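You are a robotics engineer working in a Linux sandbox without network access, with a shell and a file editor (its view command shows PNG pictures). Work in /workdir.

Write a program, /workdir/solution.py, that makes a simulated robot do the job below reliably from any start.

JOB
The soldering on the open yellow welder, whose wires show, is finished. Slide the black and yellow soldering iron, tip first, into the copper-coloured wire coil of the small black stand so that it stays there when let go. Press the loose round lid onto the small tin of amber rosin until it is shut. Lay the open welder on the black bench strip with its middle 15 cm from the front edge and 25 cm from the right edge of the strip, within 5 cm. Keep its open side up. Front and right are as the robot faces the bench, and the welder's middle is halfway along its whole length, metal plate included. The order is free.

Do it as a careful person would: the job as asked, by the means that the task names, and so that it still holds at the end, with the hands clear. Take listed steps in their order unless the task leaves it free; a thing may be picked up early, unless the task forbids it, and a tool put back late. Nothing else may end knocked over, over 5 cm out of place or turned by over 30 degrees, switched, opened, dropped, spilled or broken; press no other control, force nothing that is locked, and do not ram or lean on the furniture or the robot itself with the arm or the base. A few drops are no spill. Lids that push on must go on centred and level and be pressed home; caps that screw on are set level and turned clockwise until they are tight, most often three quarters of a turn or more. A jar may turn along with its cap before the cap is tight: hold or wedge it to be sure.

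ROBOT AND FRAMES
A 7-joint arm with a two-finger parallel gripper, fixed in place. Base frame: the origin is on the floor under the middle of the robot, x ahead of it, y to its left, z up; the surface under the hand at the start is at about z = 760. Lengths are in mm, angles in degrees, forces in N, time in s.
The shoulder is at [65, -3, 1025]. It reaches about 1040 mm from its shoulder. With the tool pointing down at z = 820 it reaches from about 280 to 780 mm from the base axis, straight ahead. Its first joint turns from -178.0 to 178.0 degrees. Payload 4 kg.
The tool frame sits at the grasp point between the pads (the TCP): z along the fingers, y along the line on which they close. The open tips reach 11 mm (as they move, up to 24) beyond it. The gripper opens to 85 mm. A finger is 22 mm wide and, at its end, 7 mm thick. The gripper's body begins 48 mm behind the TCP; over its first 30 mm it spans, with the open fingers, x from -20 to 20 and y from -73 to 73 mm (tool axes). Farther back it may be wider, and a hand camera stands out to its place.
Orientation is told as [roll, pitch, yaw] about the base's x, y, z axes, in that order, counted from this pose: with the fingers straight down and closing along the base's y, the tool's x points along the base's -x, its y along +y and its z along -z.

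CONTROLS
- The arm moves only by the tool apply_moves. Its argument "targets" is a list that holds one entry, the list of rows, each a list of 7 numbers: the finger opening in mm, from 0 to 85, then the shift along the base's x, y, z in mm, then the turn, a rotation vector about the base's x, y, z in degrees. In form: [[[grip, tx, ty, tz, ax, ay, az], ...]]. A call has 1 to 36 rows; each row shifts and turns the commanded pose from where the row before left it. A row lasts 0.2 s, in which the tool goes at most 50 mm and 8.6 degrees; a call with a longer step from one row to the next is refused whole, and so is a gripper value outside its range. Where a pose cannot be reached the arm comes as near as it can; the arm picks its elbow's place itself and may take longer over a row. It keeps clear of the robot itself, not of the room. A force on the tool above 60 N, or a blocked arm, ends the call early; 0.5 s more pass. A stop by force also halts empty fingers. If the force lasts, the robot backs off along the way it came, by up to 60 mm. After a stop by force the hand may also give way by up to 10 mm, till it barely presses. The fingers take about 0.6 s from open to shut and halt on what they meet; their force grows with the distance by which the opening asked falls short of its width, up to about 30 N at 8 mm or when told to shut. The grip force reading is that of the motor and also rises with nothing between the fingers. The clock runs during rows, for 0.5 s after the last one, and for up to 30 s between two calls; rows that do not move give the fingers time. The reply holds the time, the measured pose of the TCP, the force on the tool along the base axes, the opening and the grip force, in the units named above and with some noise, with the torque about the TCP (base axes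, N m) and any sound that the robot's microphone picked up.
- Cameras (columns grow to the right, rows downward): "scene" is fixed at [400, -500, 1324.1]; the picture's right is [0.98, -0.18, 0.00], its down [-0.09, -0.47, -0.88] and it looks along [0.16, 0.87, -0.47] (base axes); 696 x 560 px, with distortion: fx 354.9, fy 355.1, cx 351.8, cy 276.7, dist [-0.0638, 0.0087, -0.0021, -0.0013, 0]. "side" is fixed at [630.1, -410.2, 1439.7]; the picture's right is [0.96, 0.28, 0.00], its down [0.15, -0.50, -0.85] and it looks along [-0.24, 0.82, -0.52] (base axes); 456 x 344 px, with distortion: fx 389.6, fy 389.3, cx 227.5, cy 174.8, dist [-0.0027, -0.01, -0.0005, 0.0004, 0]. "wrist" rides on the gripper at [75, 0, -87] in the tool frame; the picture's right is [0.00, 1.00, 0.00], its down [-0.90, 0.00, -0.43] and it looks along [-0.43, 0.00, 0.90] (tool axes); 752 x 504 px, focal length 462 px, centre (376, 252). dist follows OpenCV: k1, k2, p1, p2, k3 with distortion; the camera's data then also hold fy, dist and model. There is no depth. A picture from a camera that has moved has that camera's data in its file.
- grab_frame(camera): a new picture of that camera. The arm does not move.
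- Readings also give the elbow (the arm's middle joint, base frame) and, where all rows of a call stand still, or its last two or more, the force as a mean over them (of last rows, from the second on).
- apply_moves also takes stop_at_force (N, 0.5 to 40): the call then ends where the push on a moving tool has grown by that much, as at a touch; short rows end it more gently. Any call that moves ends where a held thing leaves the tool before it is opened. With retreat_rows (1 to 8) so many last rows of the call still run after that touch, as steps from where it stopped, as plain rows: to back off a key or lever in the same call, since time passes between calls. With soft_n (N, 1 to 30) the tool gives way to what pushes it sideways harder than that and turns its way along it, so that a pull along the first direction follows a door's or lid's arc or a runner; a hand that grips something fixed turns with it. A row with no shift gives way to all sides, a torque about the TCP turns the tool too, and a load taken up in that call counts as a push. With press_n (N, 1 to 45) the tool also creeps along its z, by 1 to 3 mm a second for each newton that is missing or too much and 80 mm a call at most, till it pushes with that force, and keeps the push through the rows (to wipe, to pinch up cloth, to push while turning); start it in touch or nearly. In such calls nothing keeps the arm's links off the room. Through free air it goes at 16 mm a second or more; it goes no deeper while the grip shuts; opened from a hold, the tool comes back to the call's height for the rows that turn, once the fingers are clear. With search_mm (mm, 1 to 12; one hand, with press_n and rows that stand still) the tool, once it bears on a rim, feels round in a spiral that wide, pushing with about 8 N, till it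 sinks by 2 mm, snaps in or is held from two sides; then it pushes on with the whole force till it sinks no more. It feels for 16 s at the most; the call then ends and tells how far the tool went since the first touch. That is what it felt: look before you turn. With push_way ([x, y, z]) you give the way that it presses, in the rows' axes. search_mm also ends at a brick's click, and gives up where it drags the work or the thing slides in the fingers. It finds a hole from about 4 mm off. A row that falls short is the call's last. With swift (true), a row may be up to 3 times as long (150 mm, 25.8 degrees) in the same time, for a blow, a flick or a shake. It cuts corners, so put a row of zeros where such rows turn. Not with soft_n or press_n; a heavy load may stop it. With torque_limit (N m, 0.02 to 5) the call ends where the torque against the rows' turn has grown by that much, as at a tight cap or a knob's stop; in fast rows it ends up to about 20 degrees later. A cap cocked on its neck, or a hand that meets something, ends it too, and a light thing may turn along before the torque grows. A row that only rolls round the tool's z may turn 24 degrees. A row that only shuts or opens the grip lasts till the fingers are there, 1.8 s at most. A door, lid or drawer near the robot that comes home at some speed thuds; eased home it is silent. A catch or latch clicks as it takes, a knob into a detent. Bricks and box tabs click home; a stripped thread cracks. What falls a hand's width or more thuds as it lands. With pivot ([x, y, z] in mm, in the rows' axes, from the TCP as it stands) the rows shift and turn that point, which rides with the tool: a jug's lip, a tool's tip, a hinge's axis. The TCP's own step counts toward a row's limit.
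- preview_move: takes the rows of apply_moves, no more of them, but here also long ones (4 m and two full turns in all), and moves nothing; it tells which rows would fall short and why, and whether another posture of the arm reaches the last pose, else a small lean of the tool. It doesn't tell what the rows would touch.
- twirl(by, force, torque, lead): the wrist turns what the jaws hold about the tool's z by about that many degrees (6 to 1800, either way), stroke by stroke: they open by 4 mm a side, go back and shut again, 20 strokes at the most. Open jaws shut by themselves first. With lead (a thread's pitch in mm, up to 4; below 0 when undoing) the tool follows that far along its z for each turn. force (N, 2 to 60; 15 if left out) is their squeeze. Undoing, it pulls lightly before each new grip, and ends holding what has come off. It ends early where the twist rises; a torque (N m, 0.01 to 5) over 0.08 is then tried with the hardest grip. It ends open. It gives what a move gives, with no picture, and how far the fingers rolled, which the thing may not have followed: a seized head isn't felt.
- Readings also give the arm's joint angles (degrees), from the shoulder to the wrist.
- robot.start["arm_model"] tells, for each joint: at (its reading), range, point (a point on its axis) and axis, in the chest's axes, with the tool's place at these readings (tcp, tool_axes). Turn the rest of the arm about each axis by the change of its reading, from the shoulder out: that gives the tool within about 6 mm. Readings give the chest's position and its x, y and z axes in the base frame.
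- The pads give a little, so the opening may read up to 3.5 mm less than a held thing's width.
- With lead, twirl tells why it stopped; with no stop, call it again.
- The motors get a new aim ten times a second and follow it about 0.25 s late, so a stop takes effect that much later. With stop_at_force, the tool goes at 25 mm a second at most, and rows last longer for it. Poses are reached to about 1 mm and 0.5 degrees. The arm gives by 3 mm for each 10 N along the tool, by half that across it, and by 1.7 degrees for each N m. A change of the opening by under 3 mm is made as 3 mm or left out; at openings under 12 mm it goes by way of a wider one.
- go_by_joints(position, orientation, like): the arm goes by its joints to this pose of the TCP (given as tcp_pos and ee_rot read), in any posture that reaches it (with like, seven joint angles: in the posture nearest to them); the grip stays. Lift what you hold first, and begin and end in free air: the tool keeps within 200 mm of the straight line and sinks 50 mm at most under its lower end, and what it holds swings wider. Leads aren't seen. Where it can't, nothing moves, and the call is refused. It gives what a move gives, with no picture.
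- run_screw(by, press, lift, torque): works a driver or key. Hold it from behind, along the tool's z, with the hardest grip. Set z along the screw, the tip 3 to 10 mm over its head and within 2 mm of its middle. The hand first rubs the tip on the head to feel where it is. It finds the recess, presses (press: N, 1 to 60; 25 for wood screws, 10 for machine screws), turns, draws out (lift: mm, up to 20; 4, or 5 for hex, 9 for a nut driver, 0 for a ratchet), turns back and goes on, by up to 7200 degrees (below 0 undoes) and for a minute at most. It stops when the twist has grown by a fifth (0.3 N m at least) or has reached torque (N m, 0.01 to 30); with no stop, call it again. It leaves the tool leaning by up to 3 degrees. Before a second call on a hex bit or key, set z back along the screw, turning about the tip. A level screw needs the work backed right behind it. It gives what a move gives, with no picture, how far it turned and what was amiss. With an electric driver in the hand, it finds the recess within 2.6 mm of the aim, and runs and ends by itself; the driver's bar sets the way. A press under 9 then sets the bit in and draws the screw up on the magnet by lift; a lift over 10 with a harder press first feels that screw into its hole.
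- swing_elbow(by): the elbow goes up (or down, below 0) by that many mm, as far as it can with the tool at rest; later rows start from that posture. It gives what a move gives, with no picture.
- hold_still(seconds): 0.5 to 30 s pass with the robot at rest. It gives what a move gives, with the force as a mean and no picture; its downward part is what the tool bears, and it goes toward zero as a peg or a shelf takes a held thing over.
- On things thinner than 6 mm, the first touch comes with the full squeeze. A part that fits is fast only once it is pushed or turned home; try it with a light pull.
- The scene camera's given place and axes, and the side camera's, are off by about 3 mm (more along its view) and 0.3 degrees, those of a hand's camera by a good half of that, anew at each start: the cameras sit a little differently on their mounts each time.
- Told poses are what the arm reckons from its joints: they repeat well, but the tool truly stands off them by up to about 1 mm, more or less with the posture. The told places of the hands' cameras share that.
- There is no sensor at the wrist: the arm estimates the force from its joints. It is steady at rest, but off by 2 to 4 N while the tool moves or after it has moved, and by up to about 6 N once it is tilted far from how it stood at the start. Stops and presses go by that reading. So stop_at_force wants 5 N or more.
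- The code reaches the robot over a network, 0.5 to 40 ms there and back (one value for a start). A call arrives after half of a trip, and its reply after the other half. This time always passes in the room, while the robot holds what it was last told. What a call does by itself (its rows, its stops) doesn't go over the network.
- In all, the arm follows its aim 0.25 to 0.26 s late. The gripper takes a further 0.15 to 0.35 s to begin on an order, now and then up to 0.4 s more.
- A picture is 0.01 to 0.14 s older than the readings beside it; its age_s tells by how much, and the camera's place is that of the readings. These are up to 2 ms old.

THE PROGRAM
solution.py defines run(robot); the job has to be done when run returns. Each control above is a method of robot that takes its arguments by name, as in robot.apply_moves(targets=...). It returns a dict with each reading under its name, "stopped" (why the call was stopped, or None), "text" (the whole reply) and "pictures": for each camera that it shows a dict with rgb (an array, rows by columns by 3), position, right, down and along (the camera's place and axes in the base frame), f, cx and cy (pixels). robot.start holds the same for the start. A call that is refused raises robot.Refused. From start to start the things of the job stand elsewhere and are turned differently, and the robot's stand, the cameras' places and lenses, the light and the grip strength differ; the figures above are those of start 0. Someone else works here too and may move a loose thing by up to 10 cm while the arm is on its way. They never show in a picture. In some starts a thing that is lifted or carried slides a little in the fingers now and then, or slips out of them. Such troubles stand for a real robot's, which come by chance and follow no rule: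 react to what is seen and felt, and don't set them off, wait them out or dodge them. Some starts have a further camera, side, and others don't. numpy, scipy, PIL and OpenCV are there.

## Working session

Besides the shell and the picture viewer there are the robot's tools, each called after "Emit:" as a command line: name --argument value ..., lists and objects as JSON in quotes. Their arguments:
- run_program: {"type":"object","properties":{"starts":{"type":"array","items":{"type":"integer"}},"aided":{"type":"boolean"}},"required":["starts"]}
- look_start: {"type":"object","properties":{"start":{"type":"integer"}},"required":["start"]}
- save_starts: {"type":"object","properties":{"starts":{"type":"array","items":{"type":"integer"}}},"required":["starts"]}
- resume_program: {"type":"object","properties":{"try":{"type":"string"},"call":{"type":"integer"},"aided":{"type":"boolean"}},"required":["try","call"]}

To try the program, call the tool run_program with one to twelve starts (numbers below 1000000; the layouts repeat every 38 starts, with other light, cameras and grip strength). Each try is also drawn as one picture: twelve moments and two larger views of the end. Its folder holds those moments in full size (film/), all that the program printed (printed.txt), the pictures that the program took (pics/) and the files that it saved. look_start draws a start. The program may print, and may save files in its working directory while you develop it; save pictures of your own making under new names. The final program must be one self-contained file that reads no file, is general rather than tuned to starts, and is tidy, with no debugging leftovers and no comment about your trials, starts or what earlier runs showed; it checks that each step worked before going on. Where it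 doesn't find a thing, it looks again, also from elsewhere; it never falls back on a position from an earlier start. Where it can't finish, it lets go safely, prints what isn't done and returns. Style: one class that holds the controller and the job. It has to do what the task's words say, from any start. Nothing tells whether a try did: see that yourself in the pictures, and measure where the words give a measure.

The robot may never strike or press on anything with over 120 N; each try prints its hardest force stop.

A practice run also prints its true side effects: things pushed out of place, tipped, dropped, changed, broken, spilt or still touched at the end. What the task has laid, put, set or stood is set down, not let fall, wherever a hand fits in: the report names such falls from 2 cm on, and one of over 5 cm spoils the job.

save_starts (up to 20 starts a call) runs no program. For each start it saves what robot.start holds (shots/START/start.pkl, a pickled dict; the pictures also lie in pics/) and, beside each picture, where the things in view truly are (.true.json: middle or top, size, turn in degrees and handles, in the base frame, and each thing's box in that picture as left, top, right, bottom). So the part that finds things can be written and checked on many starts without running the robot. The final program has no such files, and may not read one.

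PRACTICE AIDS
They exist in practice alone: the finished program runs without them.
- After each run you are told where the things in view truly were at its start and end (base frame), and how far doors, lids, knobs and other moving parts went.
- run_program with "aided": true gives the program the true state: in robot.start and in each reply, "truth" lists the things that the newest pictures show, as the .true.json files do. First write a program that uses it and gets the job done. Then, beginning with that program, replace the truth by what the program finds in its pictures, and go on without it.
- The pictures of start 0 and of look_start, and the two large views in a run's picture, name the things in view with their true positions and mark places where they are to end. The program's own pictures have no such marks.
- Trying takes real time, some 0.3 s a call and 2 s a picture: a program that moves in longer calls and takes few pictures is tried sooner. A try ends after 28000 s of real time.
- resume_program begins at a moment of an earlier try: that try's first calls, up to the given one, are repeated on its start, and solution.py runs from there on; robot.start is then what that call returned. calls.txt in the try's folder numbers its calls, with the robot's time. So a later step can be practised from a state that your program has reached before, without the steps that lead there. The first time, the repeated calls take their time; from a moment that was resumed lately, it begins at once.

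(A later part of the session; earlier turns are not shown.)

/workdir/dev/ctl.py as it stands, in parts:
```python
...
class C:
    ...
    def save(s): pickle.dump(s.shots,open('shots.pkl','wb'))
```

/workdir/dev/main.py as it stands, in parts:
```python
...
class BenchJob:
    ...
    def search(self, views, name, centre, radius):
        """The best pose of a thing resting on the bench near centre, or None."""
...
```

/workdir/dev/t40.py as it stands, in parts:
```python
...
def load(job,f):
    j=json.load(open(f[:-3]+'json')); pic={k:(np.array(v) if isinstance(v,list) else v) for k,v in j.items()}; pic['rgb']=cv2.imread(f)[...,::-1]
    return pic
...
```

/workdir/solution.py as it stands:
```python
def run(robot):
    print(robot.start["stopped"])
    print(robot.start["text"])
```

Emit:
resume_program --try "064_start129" --call 83

```text
start 129: the program ran to its end; ended at 119 s after 0 calls; force stops 0; side effects: iron is still touched; iron cord is still touched; picture: runs/066_start129/film.png
truly, at the start (base frame, mm): soldering iron middle [426.0, 325.0, 773.0], turned 54.0 degrees; iron stand coil top [283.0, 565.0, 795.0], turned -136.0 degrees; rosin tin middle [153.0, 670.0, 770.0], turned -32.0 degrees; open welder middle [611.0, 365.0, 786.0], turned -34.0 degrees; black bench strip top [152.0, 562.0, 760.0], turned -45.0 degrees; rosin tin lid middle [21.0, 615.0, 764.0], turned -45.0 degrees; iron stand middle [262.0, 544.0, 804.0], turned -45.0 degrees
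truly, at the end (base frame, mm): soldering iron middle [238.0, 441.0, 933.0], turned -47.0 degrees; iron stand coil top [283.0, 565.0, 795.0], turned -136.0 degrees; rosin tin middle [152.0, 675.0, 770.0], turned -30.0 degrees; open welder middle [611.0, 365.0, 786.0], turned -34.0 degrees; black bench strip top [152.0, 562.0, 760.0], turned -45.0 degrees; iron stand middle [262.0, 544.0, 804.0], turned -45.0 degrees; rosin tin lid middle [152.0, 675.0, 779.0], turned -56.0 degrees; heater plate middle [287.0, 699.0, 771.0], turned -47.0 degrees; long-nose pliers middle [481.0, 599.0, 766.0], turned 10.0 degrees; pliers handle middle [453.0, 622.0, 766.0], turned to 0.0 degrees (shut 0.0, open 28.0); heater plate middle [349.0, 735.0, 771.0], turned -45.0 degrees; iron cord middle [563.0, 594.0, 1104.0]
truly, parts that move: pliers handle turns from 0 (shut) to 28 (open) degrees: 0 at the start, 0 to 0 on the way, 0 at the end
stopped in row 3: the arm was blocked (forearm on the robot's body); the commanded pose is now the measured one
t: 119.0
tcp_pos: [220.5, 420.8, 963.4]
ee_rot: [-0.6, 21.1, -132.2]
contact_force: [2.2, 1.8, -2.1]
ft_torque: [-0.44, 0.31, -0.02]
gripper_width: 20.3
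gripper_force: 30.8
joint angles: [94.5, 12.9, 23.4, 113.6, 5.4, 35.2, -28.6]
elbow: [57.9, 95.9, 1434.1]
joints allow a turn about the tool's z of: [0.0, -260.0]
the forearm leant on something, up to 68 N
chest position: [0.1, -0.0, 1024.9]
chest axes: [[1.0, 0.0, -0.0001], [0.0, 1.0, 0.0], [0.0001, 0.0, 1.0]]
hardest press of base, trunk or arm so far: 67 N
stops so far: 3
stopped in row 3: the arm was blocked (forearm on the robot's body); the commanded pose is now the measured one
```

```bash
cd /workdir; cp dev/sol_v4.py solution.py; cat dev/harness.py; cat dev/lg.sh; grep -l "robot's body\|leant" -r runs/*/ --include=*.txt --include=*.log | head -80
```

```text
# ======== dev harness
import pickle as _pk, traceback as _tb, time as _tm, sys as _sys
np.set_printoptions(suppress=True,precision=1,linewidth=200)
_run=run
_N={'lid':'rosin tin lid','tin':'rosin tin','rim':'rosin tin','iron':'soldering iron','stand':'iron stand coil','welder':'open welder'}
def _tpose(T,n):
    t=T[_N[n]]
    if n=='lid': return np.r_[np.add(t['centre'],[0,0,4]),0,0]
    if n in('tin','rim'): return np.r_[np.add(t['centre'],[0,0,10]),0,0]
    if n=='iron':
        p=np.r_[t['centre'],t['yaw']+90,t['tilt']-90]; p[:3]=placed(p,[-2,0,0]); return p
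    if n=='stand':
        p=np.r_[t['top'],t['yaw']+180,-35]; p[:3]=placed(p,[-72,0,0]); return p
    return np.r_[t['centre'],t['yaw'],0]
def run(robot):
    log=open('log.txt','w'); T={}; shots=[]; st={'n':0,'t':0}
    def P(*a): print(*a,file=log)
    def who():
        return '/'.join([f.name for f in _tb.extract_stack() if f.name not in('w','run','attempt','run_rows','who','call','<module>','<genexpr>','<dictcomp>','look')][-3:])
    class R:
        start=robot.start; Refused=robot.Refused
        def __getattr__(s,k):
            def call(**kw):
                st['n']+=1; w0=_tm.time()
                try: o=getattr(robot,k)(**kw)
                except robot.Refused as e: P('!! refused',k,kw if k!='apply_moves' else '',e); raise
                for t in o.get('truth') or []:
                    n=t['name']
                    if n in T and 'centre' in t and n in('rosin tin','rosin tin lid','soldering iron','iron stand','open welder') and n!=_N.get(job.held) and np.linalg.norm(np.subtract(t['centre'],T[n]['centre']))>2.5:
                        P('!! moved',n,T[n]['centre'],T[n]['yaw'],'->',t['centre'],t['yaw'],t['tilt'])
                    T[n]=t
                if k=='grab_frame':
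                    pic=dict(o['pictures'][kw['camera']]); pic['rgb']=cv2.imencode('.png',pic['rgb'])[1]
                    shots.append(dict(tag=who(),pic=pic,truth=dict(T),p=job.tcp,R=job.axes,w=job.width,shift=job.camera_shift,seen=dict(job.seen),held=job.held and job.held_pose())); P('  pic',len(shots)-1,who())
                elif k=='preview_move':
                    if o.get('would fall short'): P('  preview',str(o.get('would fall short'))[:150])
                else:
                    ex=[x[:20]+(':'+str(o[x]) if x=='heard' else '') for x in o if x=='heard' or x.startswith('out of')]
                    P(st['n'],o['t'],'x%.1f'%((_tm.time()-w0)/max(o['t']-st['t'],.1)),k[:5],who(),np.array(o['tcp_pos']),'F',np.array(o['contact_force']),'w',o['gripper_width'],'q',np.round(o['joint angles']).astype(int),*(['!!',str(o['stopped'])[:60],ex] if o['stopped'] or ex else []))
                    st['t']=o['t']
                return o
            return call
    job=BenchJob(R())
    def E(n,p):
        if p is None or _N.get(n) not in T: return ''
        d=p-_tpose(T,n); d[3]=wrap(d[3]); return 'err %s'%(d if n in('iron','stand','welder') else d[:3])
    def wrapm(name,fmt):
        f=getattr(job,name)
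        def w(*a,**k):
            r=f(*a,**k); P('     ',name,fmt(a,r)); return r
        setattr(job,name,w)
    for m in('match','fit'): wrapm(m,lambda a,r:'%s %s %.2f %s'%(a[1],r[0],r[1],E(a[1],r[0])))
    for m in('find_strip','find_right_edge'): wrapm(m,lambda a,r:'%s %s %s'%(np.array(r),getattr(job,'last_score',''),strip()))
    wrapm('band_excess',lambda a,r:'%.2f'%r); wrapm('calibrate',lambda a,r:job.camera_shift); wrapm('iron_in_coil',lambda a,r:r[2]); wrapm('lid_shows_at',lambda a,r:'%s %s'%(r,[(T[n]['centre'],T[n]['tilt']) for n in ('rosin tin lid','rosin tin') if n in T]))
    def strip():
        S=T.get('black bench strip')
        if not S: return ''
        f=S['yaw']+90; c=np.array(S['top']); return 'true',f,round(c@heading(f)-135),round(c@heading(f-90)+670)
    req=job.require
    def require(c,t):
        if not c: P('!! FAIL',t)
        req(c,t)
    job.require=require
    def nuts(tag):
        S=T.get('black bench strip')
        if not S: return
        f=S['yaw']+90; c=np.array(S['top']); B=np.array([heading(f-90),heading(f)])
        job.look_from(c+np.array([460,245])@B+200*UP,f-14,53)
        ref=(np.array([[763,414,0],[768,408.4,0],[762.6,432,0],[774.6,433,0],[760,458.4,0],[743,474,0]])-[187,527,0])@np.array([heading(-45),heading(45)]).T; yaw=[-149,-112,110,67,-109,67]; out=[]
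        for t in robot.hold_still(seconds=0.5)['truth']:
            if t['name']=='nut':
                d=np.linalg.norm(ref-B@(t['centre']-c),axis=1); k=d.argmin(); out.append('%d:%.0f/%.0f/%d'%(k,d[k],wrap(t['yaw']-f+45-yaw[k]),t['tilt']))
        P('NUTS',tag,*sorted(out))
    if globals().get('_NUTS'):
        lw=job.lay_welder
        def lw2():
            if 'nuts' in st: return lw()
            st['nuts']=1; nuts('before'); lw(); nuts('after')
        job.lay_welder=lw2
    if '_tweak' in globals(): _tweak(job,P)
    t0=_tm.process_time()
    try: job.run()
    finally:
        print('t',st['t'],'calls',st['n'],'pics',len(shots),'cpu %.0f'%(_tm.process_time()-t0)); log.close(); _pk.dump(shots,open('shots.pkl','wb'))
#!/bin/bash
# lg.sh run pattern
for f in /workdir/runs/$1*/log.txt; do echo "== $(basename $(dirname $f))"; grep -E "$2" $f | sed -e 's/apply //' -e 's/  */ /g' -e 's/stopped in row [0-9]*: the force on the tool.*a /touch /' | cut -c1-${3:-150}; done
runs/014_start5/printed.txt
runs/060_start120/printed.txt
runs/063_start120/log.txt
runs/065_start129/printed.txt
runs/066_start129/printed.txt
```

```bash
cd /workdir; ls dev; ls runs | awk -F_ '{print $1}' | uniq -c | tr '\n' ' '; ls shots | wc -l; python - <<'E'
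import pickle,glob
f=sorted(glob.glob('shots/*/start.pkl'))[0]
d=pickle.load(open(f,'rb'))
for k,v in d.items():
    if k not in('pictures',): print(k, v)
E
```

```text
aided.py
cache.py
common.py
ctl.py
ed.py
f.sh
harness.py
lg.sh
main.py
main_ctx5.py
main_ctx6.py
main_ctx7.py
main_ctx8.py
mont.py
off.py
p30.py
p31.py
p32.py
p33.py
p34.py
p35.py
p36.py
p37.py
p40.py
p41.py
p42.py
p43.py
p50.py
p51.py
p52.py
p53.py
pm.py
show.py
sol_v1.py
sol_v2.py
sol_v3.py
sol_v4.py
t1.py
t10.py
t11.py
t12.py
t13.py
t14.py
t15.py
t16.py
t17.py
t18.py
t19.py
t2.py
t20.py
t21.py
t22.py
t23.py
t24.py
t25.py
t3.py
t30.py
t31.py
t32.py
t4.py
t40.py
t41.py
t42.py
t43.py
t44.py
t45.py
t5.py
t50.py
t51.py
t52.py
t53.py
t54.py
t55.py
t56.py
t6.py
t7.py
t8.py
t9.py
tw_hook.py
tw_iron.py
tw_relay.py
tw_start.py
tw_tin.py
tw_trouble.py
vis.py
x_end.py
x_first.py
x_look.py
x_nut.py
x_reach.py
x_sag.py
x_state.py
      1 003       1 004       6 005       4 006       1 007       4 008       6 009       2 010       1 011       5 012       1 013       1 014       8 015       4 016       4 017      10 018       6 019       3 020       8 021      12 022      10 023       1 024       1 025       1 026       1 027      10 028      10 029       1 030      12 031       3 032       1 033       1 034       1 035       1 036       8 037       6 038       3 039      12 040       1 041       1 042       1 043       1 044       1 045       1 046      12 047       1 048       1 049       1 050       1 051       1 052       1 053       1 054       1 055       1 056       1 057       1 058      12 059       1 060       4 062       1 063      12 064       1 065       1 066 58
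stopped None
text t: 0.0
tcp_pos: [283.8, 361.9, 1074.7]
ee_rot: [0.2, 0.0, 0.0]
contact_force: [0.0, 0.0, 0.0]
ft_torque: [0.0, 0.0, 0.0]
gripper_width: 85.3
gripper_force: 0.2
joint angles: [57.0, 15.7, -1.4, 82.6, 0.3, 81.5, 121.6]
elbow: [126.0, 93.0, 1430.0]
chest position: [0.3, -0.1, 1024.9]
chest axes: [[1.0, 0.0, 0.0], [0.0, 1.0, 0.0], [0.0, 0.0, 1.0]]
t 0.0
tcp_pos [283.8, 361.9, 1074.7]
ee_rot [0.2, 0.0, 0.0]
contact_force [0.0, 0.0, 0.0]
ft_torque [0.0, 0.0, 0.0]
gripper_width 85.3
gripper_force 0.2
joint angles [57.0, 15.7, -1.4, 82.6, 0.3, 81.5, 121.6]
elbow [126.0, 93.0, 1430.0]
chest position [0.3, -0.1, 1024.9]
chest axes [[1.0, 0.0, 0.0], [0.0, 1.0, 0.0], [0.0, 0.0, 1.0]]
arm_model {'at': [57.02, 15.71, -1.36, 82.63, 0.31, 81.52, 121.61], 'range': [[-175.0, 175.0], [-126.0, 126.0], [-175.0, 175.0], [2.0, 145.0], [-175.0, 175.0], [-117.0, 117.0], [-175.0, 175.0]], 'point': [[60.0, 0.0, -128.4], [64.5, -2.9, 0.0], [100.9, 41.4, 202.5], [126.5, 92.5, 405.1], [229.1, 271.5, 374.9], [283.9, 360.8, 359.5], [283.8, 361.4, 192.1]], 'axis': [[0.0, 0.0, 1.0], [-0.8389, 0.5444, 0.0], [-0.1474, -0.2272, -0.9626], [-0.8511, 0.525, 0.0065], [-0.5186, -0.8426, 0.1451], [-0.8515, 0.5243, 0.0012], [-0.0003, -0.0026, 1.0]], 'slides': [False, False, False, False, False, False, False], 'tcp': [283.8, 361.8, 50.0], 'tool_axes': [[-1.0, 0.0001, -0.0003], [0.0001, 1.0, 0.0026], [0.0003, 0.0026, -1.0]]}
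```

```bash
cd /workdir; grep -H "blocked" runs/*/log.txt | sed -e 's/  */ /g' | cut -c1-260; echo; grep -h -B12 -A6 "leant" runs/014_start5/printed.txt runs/060_start120/printed.txt | grep -E "leant|joint angles|elbow|blocked|hardest" | cut -c1-250; grep "robot's body" runs/014_start5/printed.txt | cut -c1-300
```

```text
runs/009_start5/log.txt:14 20.1 apply survey/look_from/move [ 89.8 566. 1087.6] F [1.5 0.9 1.6] w 85.0 q [ 93 20 -4 81 23 60 -50] !! stopped in row 5: the arm was blocked (arm near the robot's []
runs/029_start75/log.txt:168 251.6 x14.6 apply aim_iron/carry/move [176.4 525.5 961.1] F [-2. -2.3 -0.9] w 20.4 q [ 97 25 17 95 7 44 -41] !! stopped in row 2: the arm was blocked (arm near the robot's []
runs/063_start120/log.txt:1 1.2 x0.9 go_by find_bench/look_from/go_by_joints [ -74.3 370.3 1084.9] F [1.5 2.1 0.9] w 85.2 q [ 77 15 -42 86 10 82 58] !! the arm was blocked (arm near the robot's body); the command []

stopped in row 2: the arm was blocked (arm near the robot's body); the commanded pose is now the measured one
stopped in row 3: the arm was blocked (arm near the robot's body); the commanded pose is now the measured one
```

```bash
cd /workdir; python - <<'E'
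import glob,re,numpy as np
# the joints at the end of the carry in aim_iron, in all logs
for f in sorted(glob.glob('runs/0[2-6]*/log.txt')):
    L=open(f).read().split('\n')
    out=[]
    for i,l in enumerate(L):
        if 'aim_iron/carry/move' in l:
            q=re.search(r'q \[(.*?)\]',l).group(1).split()
            out.append(q)
    if len(out)>=4: print(f.split('/')[1], ' | '.join(' '.join(q[:4]) for q in out[:4]))
E
```

```text
021_start30 2 73 -23 54 | 14 38 -17 74 | 43 12 -3 114 | 42 12 -3 114
021_start31 4 80 -33 39 | 13 46 -26 62 | 91 17 28 109 | 96 22 22 101
021_start32 1 76 -20 44 | 12 40 -14 69 | 57 3 8 125 | 31 19 -11 105
021_start33 0 73 -28 56 | 11 39 -24 74 | 88 11 18 116 | 88 18 4 106
021_start34 -13 75 -48 67 | -6 40 -48 84 | 63 6 -14 121 | 75 14 -17 112
021_start35 2 72 -22 55 | 15 38 -16 74 | 85 11 15 116 | 90 18 7 106
021_start36 -12 75 -47 67 | -5 39 -47 84 | 88 12 1 114 | 89 13 1 112
021_start37 5 77 -35 49 | 11 54 -30 64 | 14 89 -56 22 | 10 56 -54 58
022_start38 2 72 -23 55 | 15 38 -16 74 | 91 11 23 116 | 100 18 20 106
022_start39 4 80 -33 38 | 14 46 -26 61 | 90 17 28 108 | 96 23 22 100
022_start40 2 72 -22 54 | 15 38 -16 74 | 88 11 19 116 | 96 17 16 107
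022_start41 -54 70 -28 64 | -44 34 -25 84 | -19 2 -24 127 | -30 86 -66 53
022_start42 -50 76 -33 50 | -42 41 -30 74 | 27 7 6 121 | 37 12 2 114
022_start43 2 72 -23 56 | 15 38 -17 74 | 87 12 18 115 | 96 18 16 106
022_start44 -4 68 -33 75 | 8 32 -30 88 | 93 9 10 118 | 94 18 -1 106
022_start45 -9 72 -38 67 | 0 36 -37 84 | 67 6 -9 122 | 83 14 -8 112
022_start46 5 86 -30 20 | 12 48 -22 56 | 82 15 26 112 | 93 20 26 105
022_start47 0 76 -20 44 | 11 40 -14 70 | 86 8 25 120 | 89 14 13 113
022_start48 4 77 -36 49 | 17 44 -28 66 | 98 20 31 105 | 96 26 16 94
022_start49 4 69 -23 64 | 19 36 -17 78 | 88 14 11 111 | 96 21 9 102
023_start50 -14 78 -48 58 | -10 42 -49 80 | 48 4 -21 124 | 62 12 -25 116
023_start51 4 83 -31 29 | 12 48 -23 56 | 81 14 24 113 | 92 19 23 106
023_start52 2 72 -23 55 | 10 45 -19 72 | 6 74 -22 50 | 17 38 -17 74
023_start53 4 69 -23 64 | 19 36 -16 78 | 60 16 -24 110 | 73 24 -23 100
023_start54 2 72 -22 55 | 15 38 -16 74 | 97 11 30 116 | 102 18 22 106
023_start55 0 76 -21 44 | 11 40 -15 70 | 24 18 -8 106 | 24 18 -8 106
023_start56 -11 74 -49 75 | -7 53 -48 85 | -2 70 -36 70 | 6 34 -36 87
023_start57 1 76 -20 43 | 12 40 -14 69 | 86 9 26 119 | 81 14 4 111
023_start58 2 72 -22 55 | 15 38 -16 75 | 89 11 20 116 | 91 12 20 114
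023_start59 -13 78 -48 57 | -9 43 -49 79 | 40 4 -28 124 | 59 11 -29 117
026_start51 2 81 -31 34 | 12 48 -23 57 | 73 14 18 112 | 87 18 19 107
027_start57 0 74 -21 49 | 13 40 -14 70 | 86 9 26 119 | 84 14 8 112
028_start60 -5 69 -27 67 | -1 53 -25 78 | -7 71 -33 65 | 5 36 -29 81
028_start61 2 72 -23 55 | 15 38 -17 74 | 86 9 26 119 | 97 17 16 107
028_start62 -12 75 -47 67 | -5 39 -47 84 | 61 6 -16 121 | 77 14 -14 112
028_start63 -57 76 -35 53 | -53 39 -35 78 | -25 0 -38 128 | -8 8 -44 122
028_start64 4 80 -34 38 | 13 46 -27 61 | 91 17 28 109 | 96 23 21 100
028_start65 -50 76 -33 51 | -42 40 -30 74 | 26 7 6 121 | 39 13 3 112
028_start67 4 70 -24 63 | 19 36 -17 78 | 60 16 -24 111 | 72 23 -24 100
028_start68 2 73 -23 55 | 15 38 -17 74 | 85 11 15 116 | 94 17 13 106
028_start69 4 80 -34 38 | 14 46 -27 61 | 94 10 18 117 | 86 13 -6 112
029_start70 0 76 -21 44 | 11 40 -15 69 | 86 9 26 119 | 97 14 23 112
029_start71 -3 75 -36 55 | 0 57 -34 68 | 3 74 -22 51 | 16 40 -15 71
029_start72 -12 74 -47 67 | -4 39 -45 84 | 63 6 -14 122 | 75 13 -17 113
029_start73 1 72 -24 55 | 3 74 -23 51 | 4 76 -25 45 | 13 41 -22 69
029_start74 -12 75 -47 67 | -5 40 -48 84 | -14 -11 -64 131 | -12 75 -47 67
029_start75 5 77 -36 48 | 17 44 -28 65 | 98 20 32 105 | 96 25 16 94
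029_start76 1 72 -23 56 | 15 38 -17 74 | 87 11 17 115 | 92 18 10 105
029_start77 4 80 -33 38 | 6 82 -33 34 | 9 55 -30 57 | 10 84 -32 27
029_start78 2 72 -22 55 | 14 38 -17 74 | 82 10 26 118 | 96 18 16 106
029_start79 -53 69 -27 64 | -44 36 -24 84 | -48 72 -26 58 | -45 47 -25 76
032_start83 -10 72 -40 67 | -12 75 -47 66 | -5 39 -48 84 | 63 6 -14 122
032_start84 5 86 -29 22 | 11 48 -23 56 | 4 83 -31 28 | 13 48 -23 56
032_start86 5 77 -35 49 | 5 78 -35 47 | 18 45 -27 64 | 98 20 30 105
037_start39 4 80 -34 38 | 14 46 -26 61 | 90 17 28 109 | 97 23 24 100
037_start41 -53 70 -28 64 | -44 34 -25 84 | -6 2 -30 127 | 10 10 -35 119
037_start47 1 76 -20 44 | 4 54 -18 63 | 3 78 -19 39 | 12 41 -14 68
037_start81 2 72 -23 54 | 14 38 -17 74 | 88 11 19 116 | 88 17 5 108
037_start82 -5 68 -34 75 | 8 32 -31 88 | -3 70 -39 75 | 6 34 -39 89
037_start83 -10 73 -41 67 | -1 36 -39 85 | 64 6 -13 121 | 81 13 -10 112
037_start84 5 86 -29 21 | 11 48 -23 56 | 2 82 -31 32 | 12 48 -24 57
037_start86 5 77 -35 49 | 17 44 -28 66 | 98 20 30 105 | 96 26 15 93
038_start41 -54 70 -31 68 | -43 34 -29 85 | -34 9 -24 119 | -48 89 -76 61
038_start80 -49 70 -26 62 | -35 36 -19 78 | 36 7 16 121 | 47 13 13 113
038_start82 -11 70 -45 82 | 4 34 -41 90 | 29 10 -27 118 | 16 80 -54 58
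038_start83 -5 75 -43 61 | 0 39 -44 82 | 69 6 -8 121 | 80 13 -11 112
038_start84 1 80 -31 38 | 12 46 -23 60 | 82 14 25 112 | 93 19 24 105
038_start88 -13 76 -44 61 | -5 41 -42 78 | 52 4 -16 124 | 65 11 -20 116
039_start84 7 85 -42 29 | 8 80 -22 34 | 14 42 -20 68 | 87 15 32 112
039_start86 4 82 -56 52 | 8 48 -55 74 | 81 19 8 104 | 91 26 8 93
039_start88 -2 76 -31 50 | -2 37 -33 81 | 58 3 -10 125 | 69 9 -16 119
042_start93 2 79 -41 44 | 0 42 -43 76 | 66 8 2 119 | 78 14 0 111
```

```bash
cd /workdir; ls runs/065_start129/film; python - <<'E'
import pickle,glob
for f in sorted(glob.glob('shots/*/start.pkl'))[:58]:
    d=pickle.load(open(f,'rb'))
    print(f.split('/')[1], {k:[round(x) for x in v['position']] for k,v in d['pictures'].items() if k!='wrist'}, [round(x) for x in d['joint angles'][:4]])
E
```

```text
00_0s.png
01_14s.png
02_21s.png
03_34s.png
04_46s.png
05_59s.png
06_67s.png
07_79s.png
08_89s.png
09_104s.png
10_109s.png
11_117s.png
0 {'scene': [400, -500, 1324], 'side': [630, -410, 1440]} [57, 16, -1, 83]
1 {'scene': [400, -500, 1324], 'side': [984, 303, 1670]} [84, 7, -2, 87]
10 {'scene': [400, 500, 1484], 'side': [-383, 611, 1498]} [94, 9, -1, 87]
11 {'scene': [50, 650, 1484], 'side': [-497, 1060, 1755]} [7, 16, -33, 82]
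12 {'scene': [220, 650, 1484], 'side': [-143, 609, 1697]} [-30, 24, -66, 86]
13 {'scene': [400, 500, 1484], 'side': [683, -393, 1475]} [72, 16, 0, 84]
14 {'scene': [220, 650, 1324], 'side': [-92, 1026, 1414]} [86, 20, -3, 78]
15 {'scene': [400, -500, 1324], 'side': [-174, 961, 1496]} [56, 13, -1, 95]
16 {'scene': [50, -650, 1484], 'side': [-435, 429, 1470]} [37, 13, -2, 78]
17 {'scene': [220, 650, 1484], 'side': [-332, 685, 1489]} [-42, 40, -93, 85]
18 {'scene': [220, 650, 1324], 'side': [-92, 802, 1677]} [-16, 20, -44, 94]
19 {'scene': [400, 650, 1484], 'side': [637, 817, 1700]} [53, 20, 1, 85]
2 {'scene': [400, -500, 1324], 'side': [1084, 187, 1519]} [61, 18, 0, 91]
20 {'scene': [50, 650, 1324], 'side': [-95, 1141, 1858]} [-22, 23, -63, 86]
21 {'scene': [220, -650, 1324], 'side': [348, 976, 1583]} [55, 13, -4, 88]
22 {'scene': [400, 500, 1484], 'side': [-222, 456, 1724]} [47, 13, 0, 88]
23 {'scene': [50, 650, 1324], 'side': [-72, 897, 1580]} [34, 15, -9, 89]
24 {'scene': [220, 650, 1484], 'side': [894, 491, 1666]} [88, 21, -2, 84]
25 {'scene': [220, -650, 1324], 'side': [274, 747, 1624]} [7, 12, 23, 87]
26 {'scene': [400, 500, 1484], 'side': [-78, 1055, 1412]} [43, 15, -3, 86]
27 {'scene': [50, -500, 1324], 'side': [963, 745, 1477]} [18, 17, 36, 93]
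28 {'scene': [400, -500, 1324], 'side': [947, 328, 1644]} [67, 18, -3, 88]
29 {'scene': [400, -500, 1324], 'side': [-231, 747, 1615]} [3, 15, -29, 82]
3 {'scene': [50, -500, 1484], 'side': [178, 871, 1490]} [-6, 28, 37, 78]
30 {'scene': [220, -650, 1484], 'side': [1006, 410, 1620]} [-10, 16, -45, 85]
31 {'scene': [220, 650, 1324], 'side': [1030, 226, 1622]} [37, 15, -8, 93]
32 {'scene': [220, 650, 1484], 'side': [754, 781, 1757]} [94, 20, -1, 80]
33 {'scene': [400, 650, 1324], 'side': [1023, 7, 1519]} [61, 19, -3, 86]
34 {'scene': [50, 650, 1324], 'side': [40, 861, 1654]} [76, 6, -1, 88]
35 {'scene': [50, 650, 1484], 'side': [894, -88, 1588]} [-24, 27, -62, 86]
36 {'scene': [400, -500, 1484], 'side': [965, -76, 1513]} [62, 16, -1, 79]
37 {'scene': [400, 650, 1324], 'side': [55, 1114, 1503]} [26, 24, -14, 76]
4 {'scene': [400, -650, 1324], 'side': [725, 706, 1628]} [38, 24, -1, 72]
5 {'scene': [220, 650, 1484], 'side': [585, 984, 1592]} [92, 17, -11, 85]
6 {'scene': [50, 650, 1324], 'side': [-129, 864, 1612]} [29, 26, -15, 80]
7 {'scene': [50, 650, 1324], 'side': [-202, 939, 1432]} [32, 14, -7, 79]
7606 {'scene': [400, 500, 1324], 'side': [581, 799, 1712]} [81, 7, -1, 91]
7618 {'scene': [400, 650, 1484], 'side': [450, 932, 1659]} [71, 17, 0, 80]
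7644 {'scene': [400, -500, 1484], 'side': [432, 1095, 1983]} [86, 8, 0, 91]
7656 {'scene': [400, 650, 1324], 'side': [683, -36, 1709]} [86, 22, -3, 85]
7682 {'scene': [400, 500, 1484], 'side': [-345, 868, 1408]} [72, 6, 0, 89]
7694 {'scene': [50, 650, 1324], 'side': [140, 1080, 1511]} [46, 15, 0, 88]
7720 {'scene': [400, 500, 1484], 'side': [478, -292, 1612]} [76, 6, -1, 90]
7732 {'scene': [50, 650, 1484], 'side': [1068, 182, 1956]} [84, 20, 1, 82]
7758 {'scene': [400, -500, 1484], 'side': [293, 1060, 1553]} [92, 9, 0, 91]
7770 {'scene': [50, 650, 1324], 'side': [-414, 785, 1397]} [23, 27, -17, 72]
7796 {'scene': [400, 650, 1484], 'side': [-184, 964, 1475]} [54, 11, -1, 90]
7808 {'scene': [220, 650, 1484], 'side': [-326, 568, 1627]} [0, 26, -38, 78]
7834 {'scene': [400, 650, 1484], 'side': [912, 177, 1625]} [79, 20, 0, 84]
7846 {'scene': [220, 650, 1484], 'side': [-196, 1005, 1411]} [94, 24, -16, 80]
7872 {'scene': [400, 650, 1484], 'side': [874, 347, 1676]} [43, 14, -4, 84]
7884 {'scene': [400, 650, 1484], 'side': [890, -86, 1522]} [55, 15, -1, 88]
7910 {'scene': [50, 650, 1484], 'side': [-393, 580, 1556]} [-12, 20, -49, 82]
7922 {'scene': [400, 500, 1484], 'side': [-221, 754, 1626]} [74, 16, 12, 80]
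7948 {'scene': [400, 500, 1324], 'side': [836, -126, 1544]} [58, 16, -2, 81]
7960 {'scene': [220, 650, 1324], 'side': [-466, 421, 1510]} [-23, 25, -62, 92]
8 {'scene': [220, 650, 1484], 'side': [204, 1102, 1536]} [96, 9, 0, 89]
9 {'scene': [220, -650, 1484], 'side': [155, 939, 1622]} [3, 15, -29, 82]
```

```bash
cd /workdir; python - <<'E'
from PIL import Image
ims=[Image.open(f).convert('RGB') for f in ['runs/065_start129/film/11_117s.png','runs/064_start139/film/'+sorted(__import__('os').listdir('runs/064_start139/film'))[6],'shots/2/pics/000_side.png','shots/33/pics/000_side.png']]
print([i.size for i in ims])
W=Image.new('RGB',(1400,1100))
for k,i in enumerate(ims):
    i=i.copy(); s=min(700/i.size[0],550/i.size[1]); i=i.resize((int(i.size[0]*s),int(i.size[1]*s)))
    W.paste(i,((k%2)*700,(k//2)*550))
W.save('pics/a.png')
E
cat runs/064_start129/pics/000_scene.json | head -30; cat runs/060_start120/printed.txt | cut -c1-250 | head -60; cat runs/014_start5/printed.txt | cut -c1-250 | head -40
```

```text
[(640, 400), (640, 400), (456, 344), (456, 344)]
{"position": [400.0, -500.0, 1324.1], "right": [0.9553, 0.2956, 0.0], "down": [0.1897, -0.6131, -0.7669], "along": [-0.2267, 0.7326, -0.6418], "f": 312.1, "cx": 351.8, "cy": 276.7, "fy": 312.2, "dist": [-0.0638, 0.0087, -0.0021, -0.0013, 0], "model": "radial", "age_s": 0.097}t: 0.0
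tcp_pos: [-74.1, 368.4, 1085.2]
ee_rot: [-0.1, 0.0, 0.1]
contact_force: [0.0, 0.0, 0.0]
ft_torque: [0.0, 0.0, 0.0]
gripper_width: 85.2
gripper_force: 0.0
joint angles: [77.5, 15.4, -42.8, 85.7, 10.4, 83.1, 59.5]
elbow: [90.0, 103.0, 1431.9]
chest position: [-0.0, 0.0, 1024.9]
chest axes: [[1.0, 0.0004, 0.0], [-0.0004, 1.0, 0.0], [0.0, 0.0, 1.0]]
{'at': [77.46, 15.37, -42.84, 85.68, 10.45, 83.1, 59.54], 'range': [[-175.0, 175.0], [-126.0, 126.0], [-175.0, 175.0], [2.0, 145.0], [-175.0, 175.0], [-117.0, 117.0], [-175.0, 175.0]], 'point': [[60.0, 0.0, -128.4], [65.2, -1.2, 0.0], [83.6, 51.9, 20
go_by_joints {'position': array([-100.,  439., 1090.]), 'orientation': array([ -0.,  24., -70.]), 'like': array([ 42.,  33., -68., 100.,   0.,  50.,   0.])} t: 1.2
tcp_pos: [-74.4, 370.2, 1084.9]
ee_rot: [0.7, 0.3, -1.5]
contact_force: [1.4, 2.9, 0.8]
ft_torque: [-0.27, 0.22, 0.01]
gripper_width: 85.2
gripper_force: 0.1
joint angles: [77.3, 15.0, -42.6, 86.1, 10.3, 82.2, 58.2]
elbow: [90.1, 99.9, 1431.9]
chest position: [-0.0, 0.0, 1024.9]
chest axes: [[1.0, 0.0, 0.0], [0.0, 1.0, 0.0], [0.0, 0.0, 1.0]]
stops so far: 1
stopped: the arm was blocked (arm near the robot's body); the commanded pose is now the measured one
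the arm met something
go_by_joints {'position': array([ -99.,  439., 1090.]), 'orientation': array([  0.,  24., -70.]), 'like': array([ 43.,  33., -67., 100.,   0.,  50.,   0.])} t: 2.2
tcp_pos: [-74.2, 370.7, 1085.0]
ee_rot: [0.7, 0.3, -1.9]
contact_force: [0.6, 0.7, 0.4]
ft_torque: [0.01, 0.06, 0.05]
gripper_width: 85.2
gripper_force: 0.0
joint angles: [77.4, 15.0, -42.6, 86.0, 10.3, 82.2, 57.9]
elbow: [90.2, 100.9, 1432.1]
chest position: [-0.0, 0.0, 1024.9]
chest axes: [[1.0, 0.0, 0.0], [0.0, 1.0, 0.0], [0.0, 0.0, 1.0]]
stops so far: 2
stopped: the arm was blocked (arm near the robot's body); the commanded pose is now the measured one
the arm met something
[83.2, 7.7, -1.3, 97.0, 18.1, 52.4, -39.9] [71.9, 55.0, 1442.1]
every row is in reach
t: 19.5
tcp_pos: [171.7, 484.7, 1087.8]
ee_rot: [-0.2, 27.8, -127.0]
contact_force: [5.1, 2.2, 1.3]
ft_torque: [-0.39, 0.78, 0.18]
gripper_width: 85.0
gripper_force: 0.0
joint angles: [87.7, 8.9, 2.2, 95.6, 17.7, 52.8, -40.5]
elbow: [67.8, 65.1, 1440.1]
joints allow a turn about the tool's z of: [60.0, -220.0]
chest position: [0.2, 0.1, 1024.9]
chest axes: [[1.0, 0.0, -0.0001], [0.0, 1.0, 0.0], [0.0001, 0.0, 1.0]]
stops so far: 1
stopped in row 2: the arm was blocked (arm near the robot's body); the commanded pose is now the measured one
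t: 20.6
tcp_pos: [152.6, 503.7, 1088.7]
ee_rot: [-0.3, 27.8, -126.5]
contact_force: [3.4, 0.8, 2.6]
ft_torque: [-0.16, 0.66, 0.12]
gripper_width: 85.0
gripper_force: 0.0
joint angles: [89.4, 11.1, 1.0, 92.6, 18.7, 54.2, -42.9]
elbow: [66.1, 81.2, 1438.0]
joints allow a turn about the tool's z of: [10.0, -230.0]
chest position: [0.1, 0.1, 1024.9]
chest axes: [[1.0, 0.0, 0.0], [0.0, 1.0, 0.0], [0.0, 0.0, 1.0]]
stops so far: 2
stopped in row 3: the arm was blocked (arm near the robot's body); the commanded pose is now the measured one
```

View /workdir/pics/a.png

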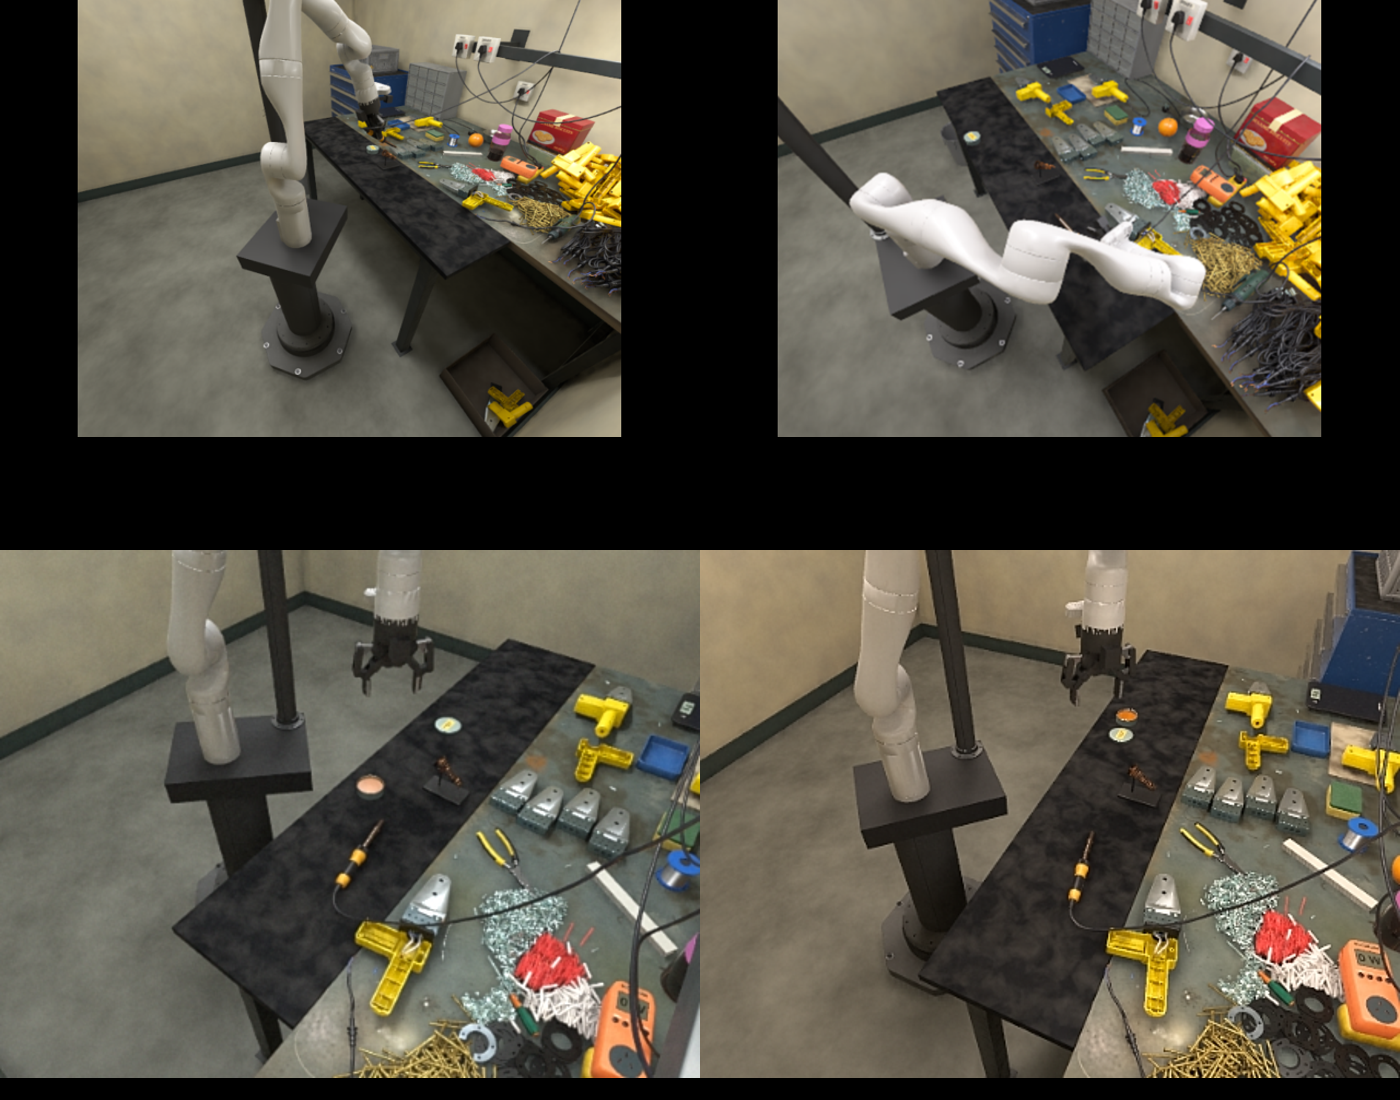

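```bash
cd /workdir/dev; cat > fk.py <<'E'
import pickle,numpy as np
from scipy.spatial.transform import Rotation as Ro
np.set_printoptions(suppress=True,precision=1,linewidth=200)
M=pickle.load(open('/workdir/shots/0/start.pkl','rb'))['arm_model']
def fk(q):
    P=np.vstack([M['point'],M['tcp']]).astype(float); A=np.array(M['axis'],float); T=np.array(M['tool_axes'],float)
    for i in range(7):
        R=Ro.from_rotvec(A[i]*np.radians(q[i]-M['at'][i])).as_matrix()
        P[i+1:]=P[i]+(P[i+1:]-P[i])@R.T; A[i+1:]=A[i+1:]@R.T; T=T@R.T
    return P+[0,0,1024.9],A,T
POST=np.array([0.,170.])
def gap(q):
    P,A,_=fk(q)
    s=np.vstack([np.linspace(P[3],P[5],30),np.linspace(P[5],P[7],10)])
    return np.linalg.norm(s[:,:2]-POST,axis=1).min()
def swivel(q):
    P,A,_=fk(q); S=np.array([60,0,1025.]); w=P[5]-S; w/=np.linalg.norm(w); e=P[3]-S; e-=w*(e@w)
    right=np.cross(w,[0,0,1]); right/=np.linalg.norm(right); up=np.cross(right,w)
    return np.degrees(np.arctan2(e@right,e@up))
if __name__=='__main__':
    def ray(s,u,v):
        p=pickle.load(open(f'/workdir/shots/{s}/start.pkl','rb'))['pictures']['side']
        d=np.array(p['along'])+np.array(p['right'])*(u-p['cx'])/p['f']+np.array(p['down'])*(v-p['cy'])/p['f']
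        return np.array(p['position']),d/np.linalg.norm(d)
    k=700/456
    R=[ray(2,288/k,(720-550)/k),ray(33,266/k,(751-550)/k)]
    A=sum(np.eye(3)-np.outer(d,d) for _,d in R); b=sum((np.eye(3)-np.outer(d,d))@p for p,d in R)
    print(np.linalg.solve(A,b))
    for q in ([94.0, 13.0, 23.0, 113.5, 4.6, 35.3, -26.7],[77.3, 15.0, -42.6, 86.1, 10.3, 82.2, 58.2],[87.7, 8.9, 2.2, 95.6, 17.7, 52.8, -40.5],[89.4, 11.1, 1.0, 92.6, 18.7, 54.2, -42.9],[93,20,-4,81,23,60,-50],[97,25,17,95,7,44,-41]):
        P,A,_=fk(q); print(P[3],P[5],P[7],round(gap(q)),round(swivel(q),1))
E
python fk.py
```

```text
[-81.1 170.9 723.6]
[  59.1   97.3 1434.3] [ 149.2  336.9 1251.9] [219.2 421.2 962.4] 81 -5.0
[  90.   100.6 1432.4] [ -72.5  367.1 1394.4] [ -74.   370.4 1084.9] 41 14.7
[  68.    65.1 1440.6] [  85.7  368.9 1361.8] [ 171.4  485.  1088. ] 74 0.8
[  66.3   81.1 1437.8] [  68.4  386.5 1363.2] [ 152.8  503.8 1089.6] 67 1.0
[  57.9  143.6 1420.5] [  13.7  449.1 1360.8] [  98.6  564.9 1086.6] 54 3.1
[  43.8  178.9 1405.5] [  96.5  448.8 1253.2] [171.5 529.7 964. ] 45 -6.7
```

```bash
cd /workdir/dev; cat > t60.py <<'E'
import pickle,numpy as np,cv2,sys
px,py=float(sys.argv[1]),float(sys.argv[2])
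ims=[]
for s,c in [(2,'side'),(33,'side'),(0,'side'),(13,'side'),(4,'side'),(7618,'side'),(24,'side'),(7922,'side'),(35,'side')]:
    p=pickle.load(open(f'/workdir/shots/{s}/start.pkl','rb'))['pictures'][c]
    im=np.ascontiguousarray(p['rgb'][...,::-1])
    for z in range(740,1500,40):
        l=(np.array([px,py,z])-p['position'])@np.column_stack([p['right'],p['down'],p['along']])
        if l[2]>10: cv2.circle(im,(int(p['cx']+p['f']*l[0]/l[2]),int(p['cy']+p['f']*l[1]/l[2])),1,(0,0,255),-1)
    cv2.putText(im,str(s),(5,20),0,.6,(0,255,0),2); ims.append(im)
cv2.imwrite('/workdir/pics/a.png',np.vstack([np.hstack(ims[i:i+3]) for i in (0,3,6)]))
E
python t60.py -70 170
```

```text
(no output)
```

View /workdir/pics/a.png

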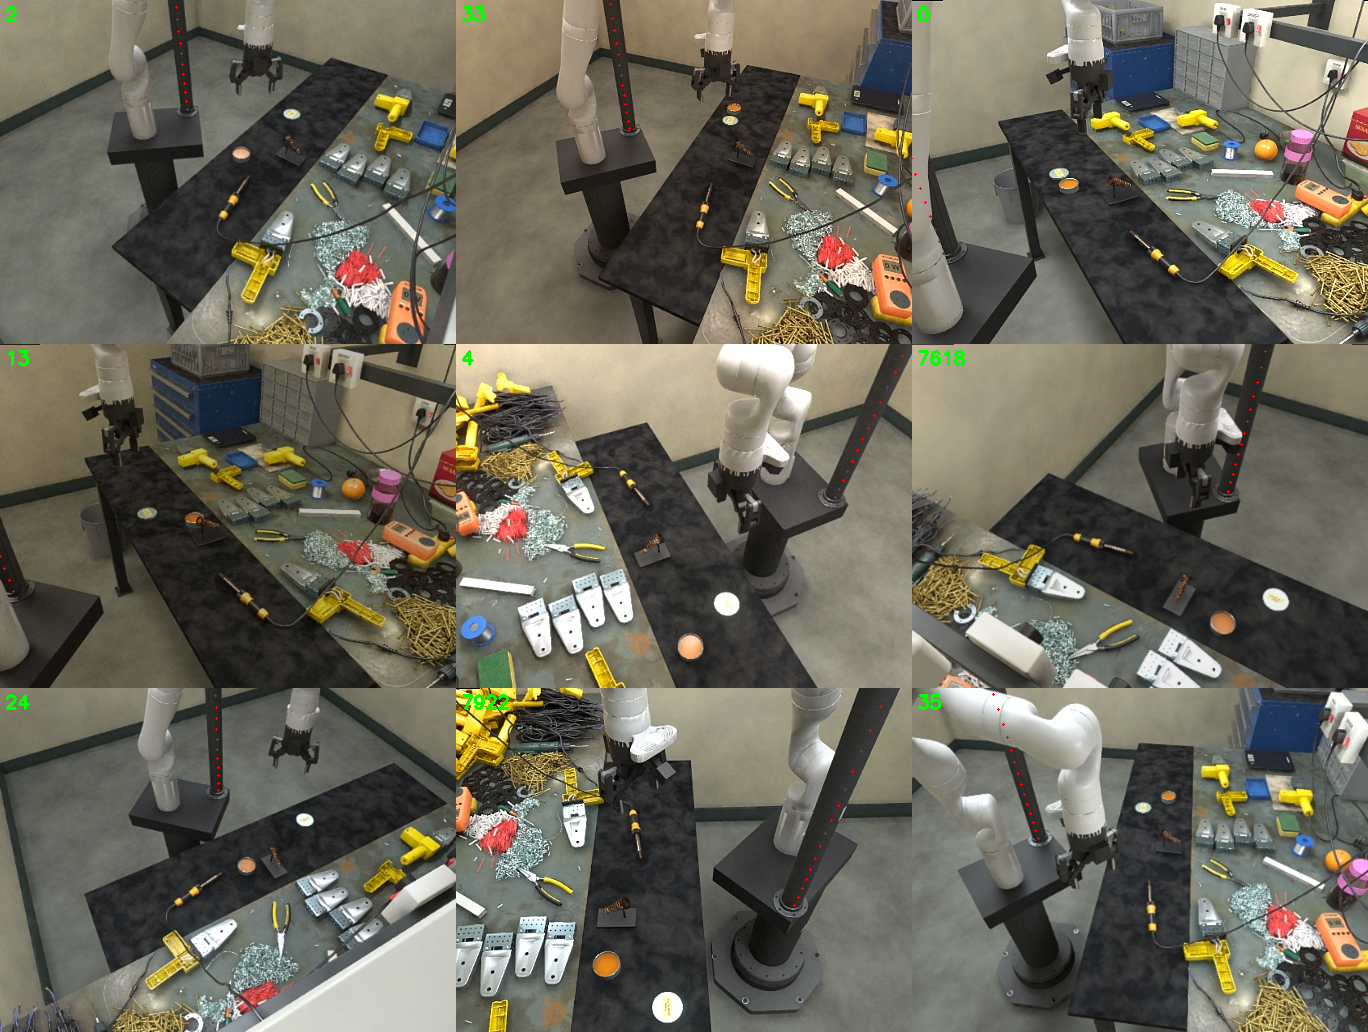

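```bash
cd /workdir/dev; cat > t61.py <<'E'
import pickle,numpy as np,cv2,glob,json
best=[]
for f in glob.glob('/workdir/shots/*/pics/000_s*.json')+glob.glob('/workdir/runs/*/pics/000_s*.json'):
    if 'true' in f: continue
    p=json.load(open(f)); top=0
    for z in range(740,2000,20):
        l=(np.array([-70,170,z])-p['position'])@np.column_stack([p['right'],p['down'],p['along']])
        if l[2]>10 and abs(p['f']*l[0]/l[2])<p['cx']-10 and abs(p['f']*l[1]/l[2])<p['cy']: top=z
    best.append((top,f))
best.sort(reverse=True); print(best[:12])
ims=[];seen=set()
for t,f in best:
    k=tuple(np.round(np.array(json.load(open(f))['position'])/50))
    if k in seen: continue
    seen.add(k); ims.append(cv2.resize(cv2.imread(f[:-4]+'png'),(600,460)))
    if len(ims)==4: break
cv2.imwrite('/workdir/pics/a.png',np.vstack([np.hstack(ims[i:i+2]) for i in (0,2)]))
E
python t61.py; cat ../runs/064_start129/pics/000_side.json
```

```text
[(1740, '/workdir/shots/30/pics/000_scene.json'), (1700, '/workdir/shots/9/pics/000_scene.json'), (1660, '/workdir/shots/16/pics/000_scene.json'), (1620, '/workdir/runs/040_start98/pics/000_scene.json'), (1520, '/workdir/shots/7758/pics/000_scene.json'), (1520, '/workdir/runs/031_start85/pics/000_scene.json'), (1480, '/workdir/runs/037_start39/pics/000_scene.json'), (1460, '/workdir/runs/047_start115/pics/000_scene.json'), (1440, '/workdir/shots/22/pics/000_side.json'), (1440, '/workdir/runs/059_start116/pics/000_scene.json'), (1420, '/workdir/shots/1/pics/000_scene.json'), (1400, '/workdir/runs/059_start126/pics/000_scene.json')]
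{"position": [692.2, -301.5, 1477.8], "right": [0.9126, 0.409, 0.0], "down": [0.2381, -0.5313, -0.813], "along": [-0.3325, 0.7419, -0.5822], "f": 419.0, "cx": 227.5, "cy": 174.8, "fy": 418.7, "dist": [-0.0027, -0.01, -0.0005, 0.0004, 0], "model": "radial", "age_s": 0.082}
```

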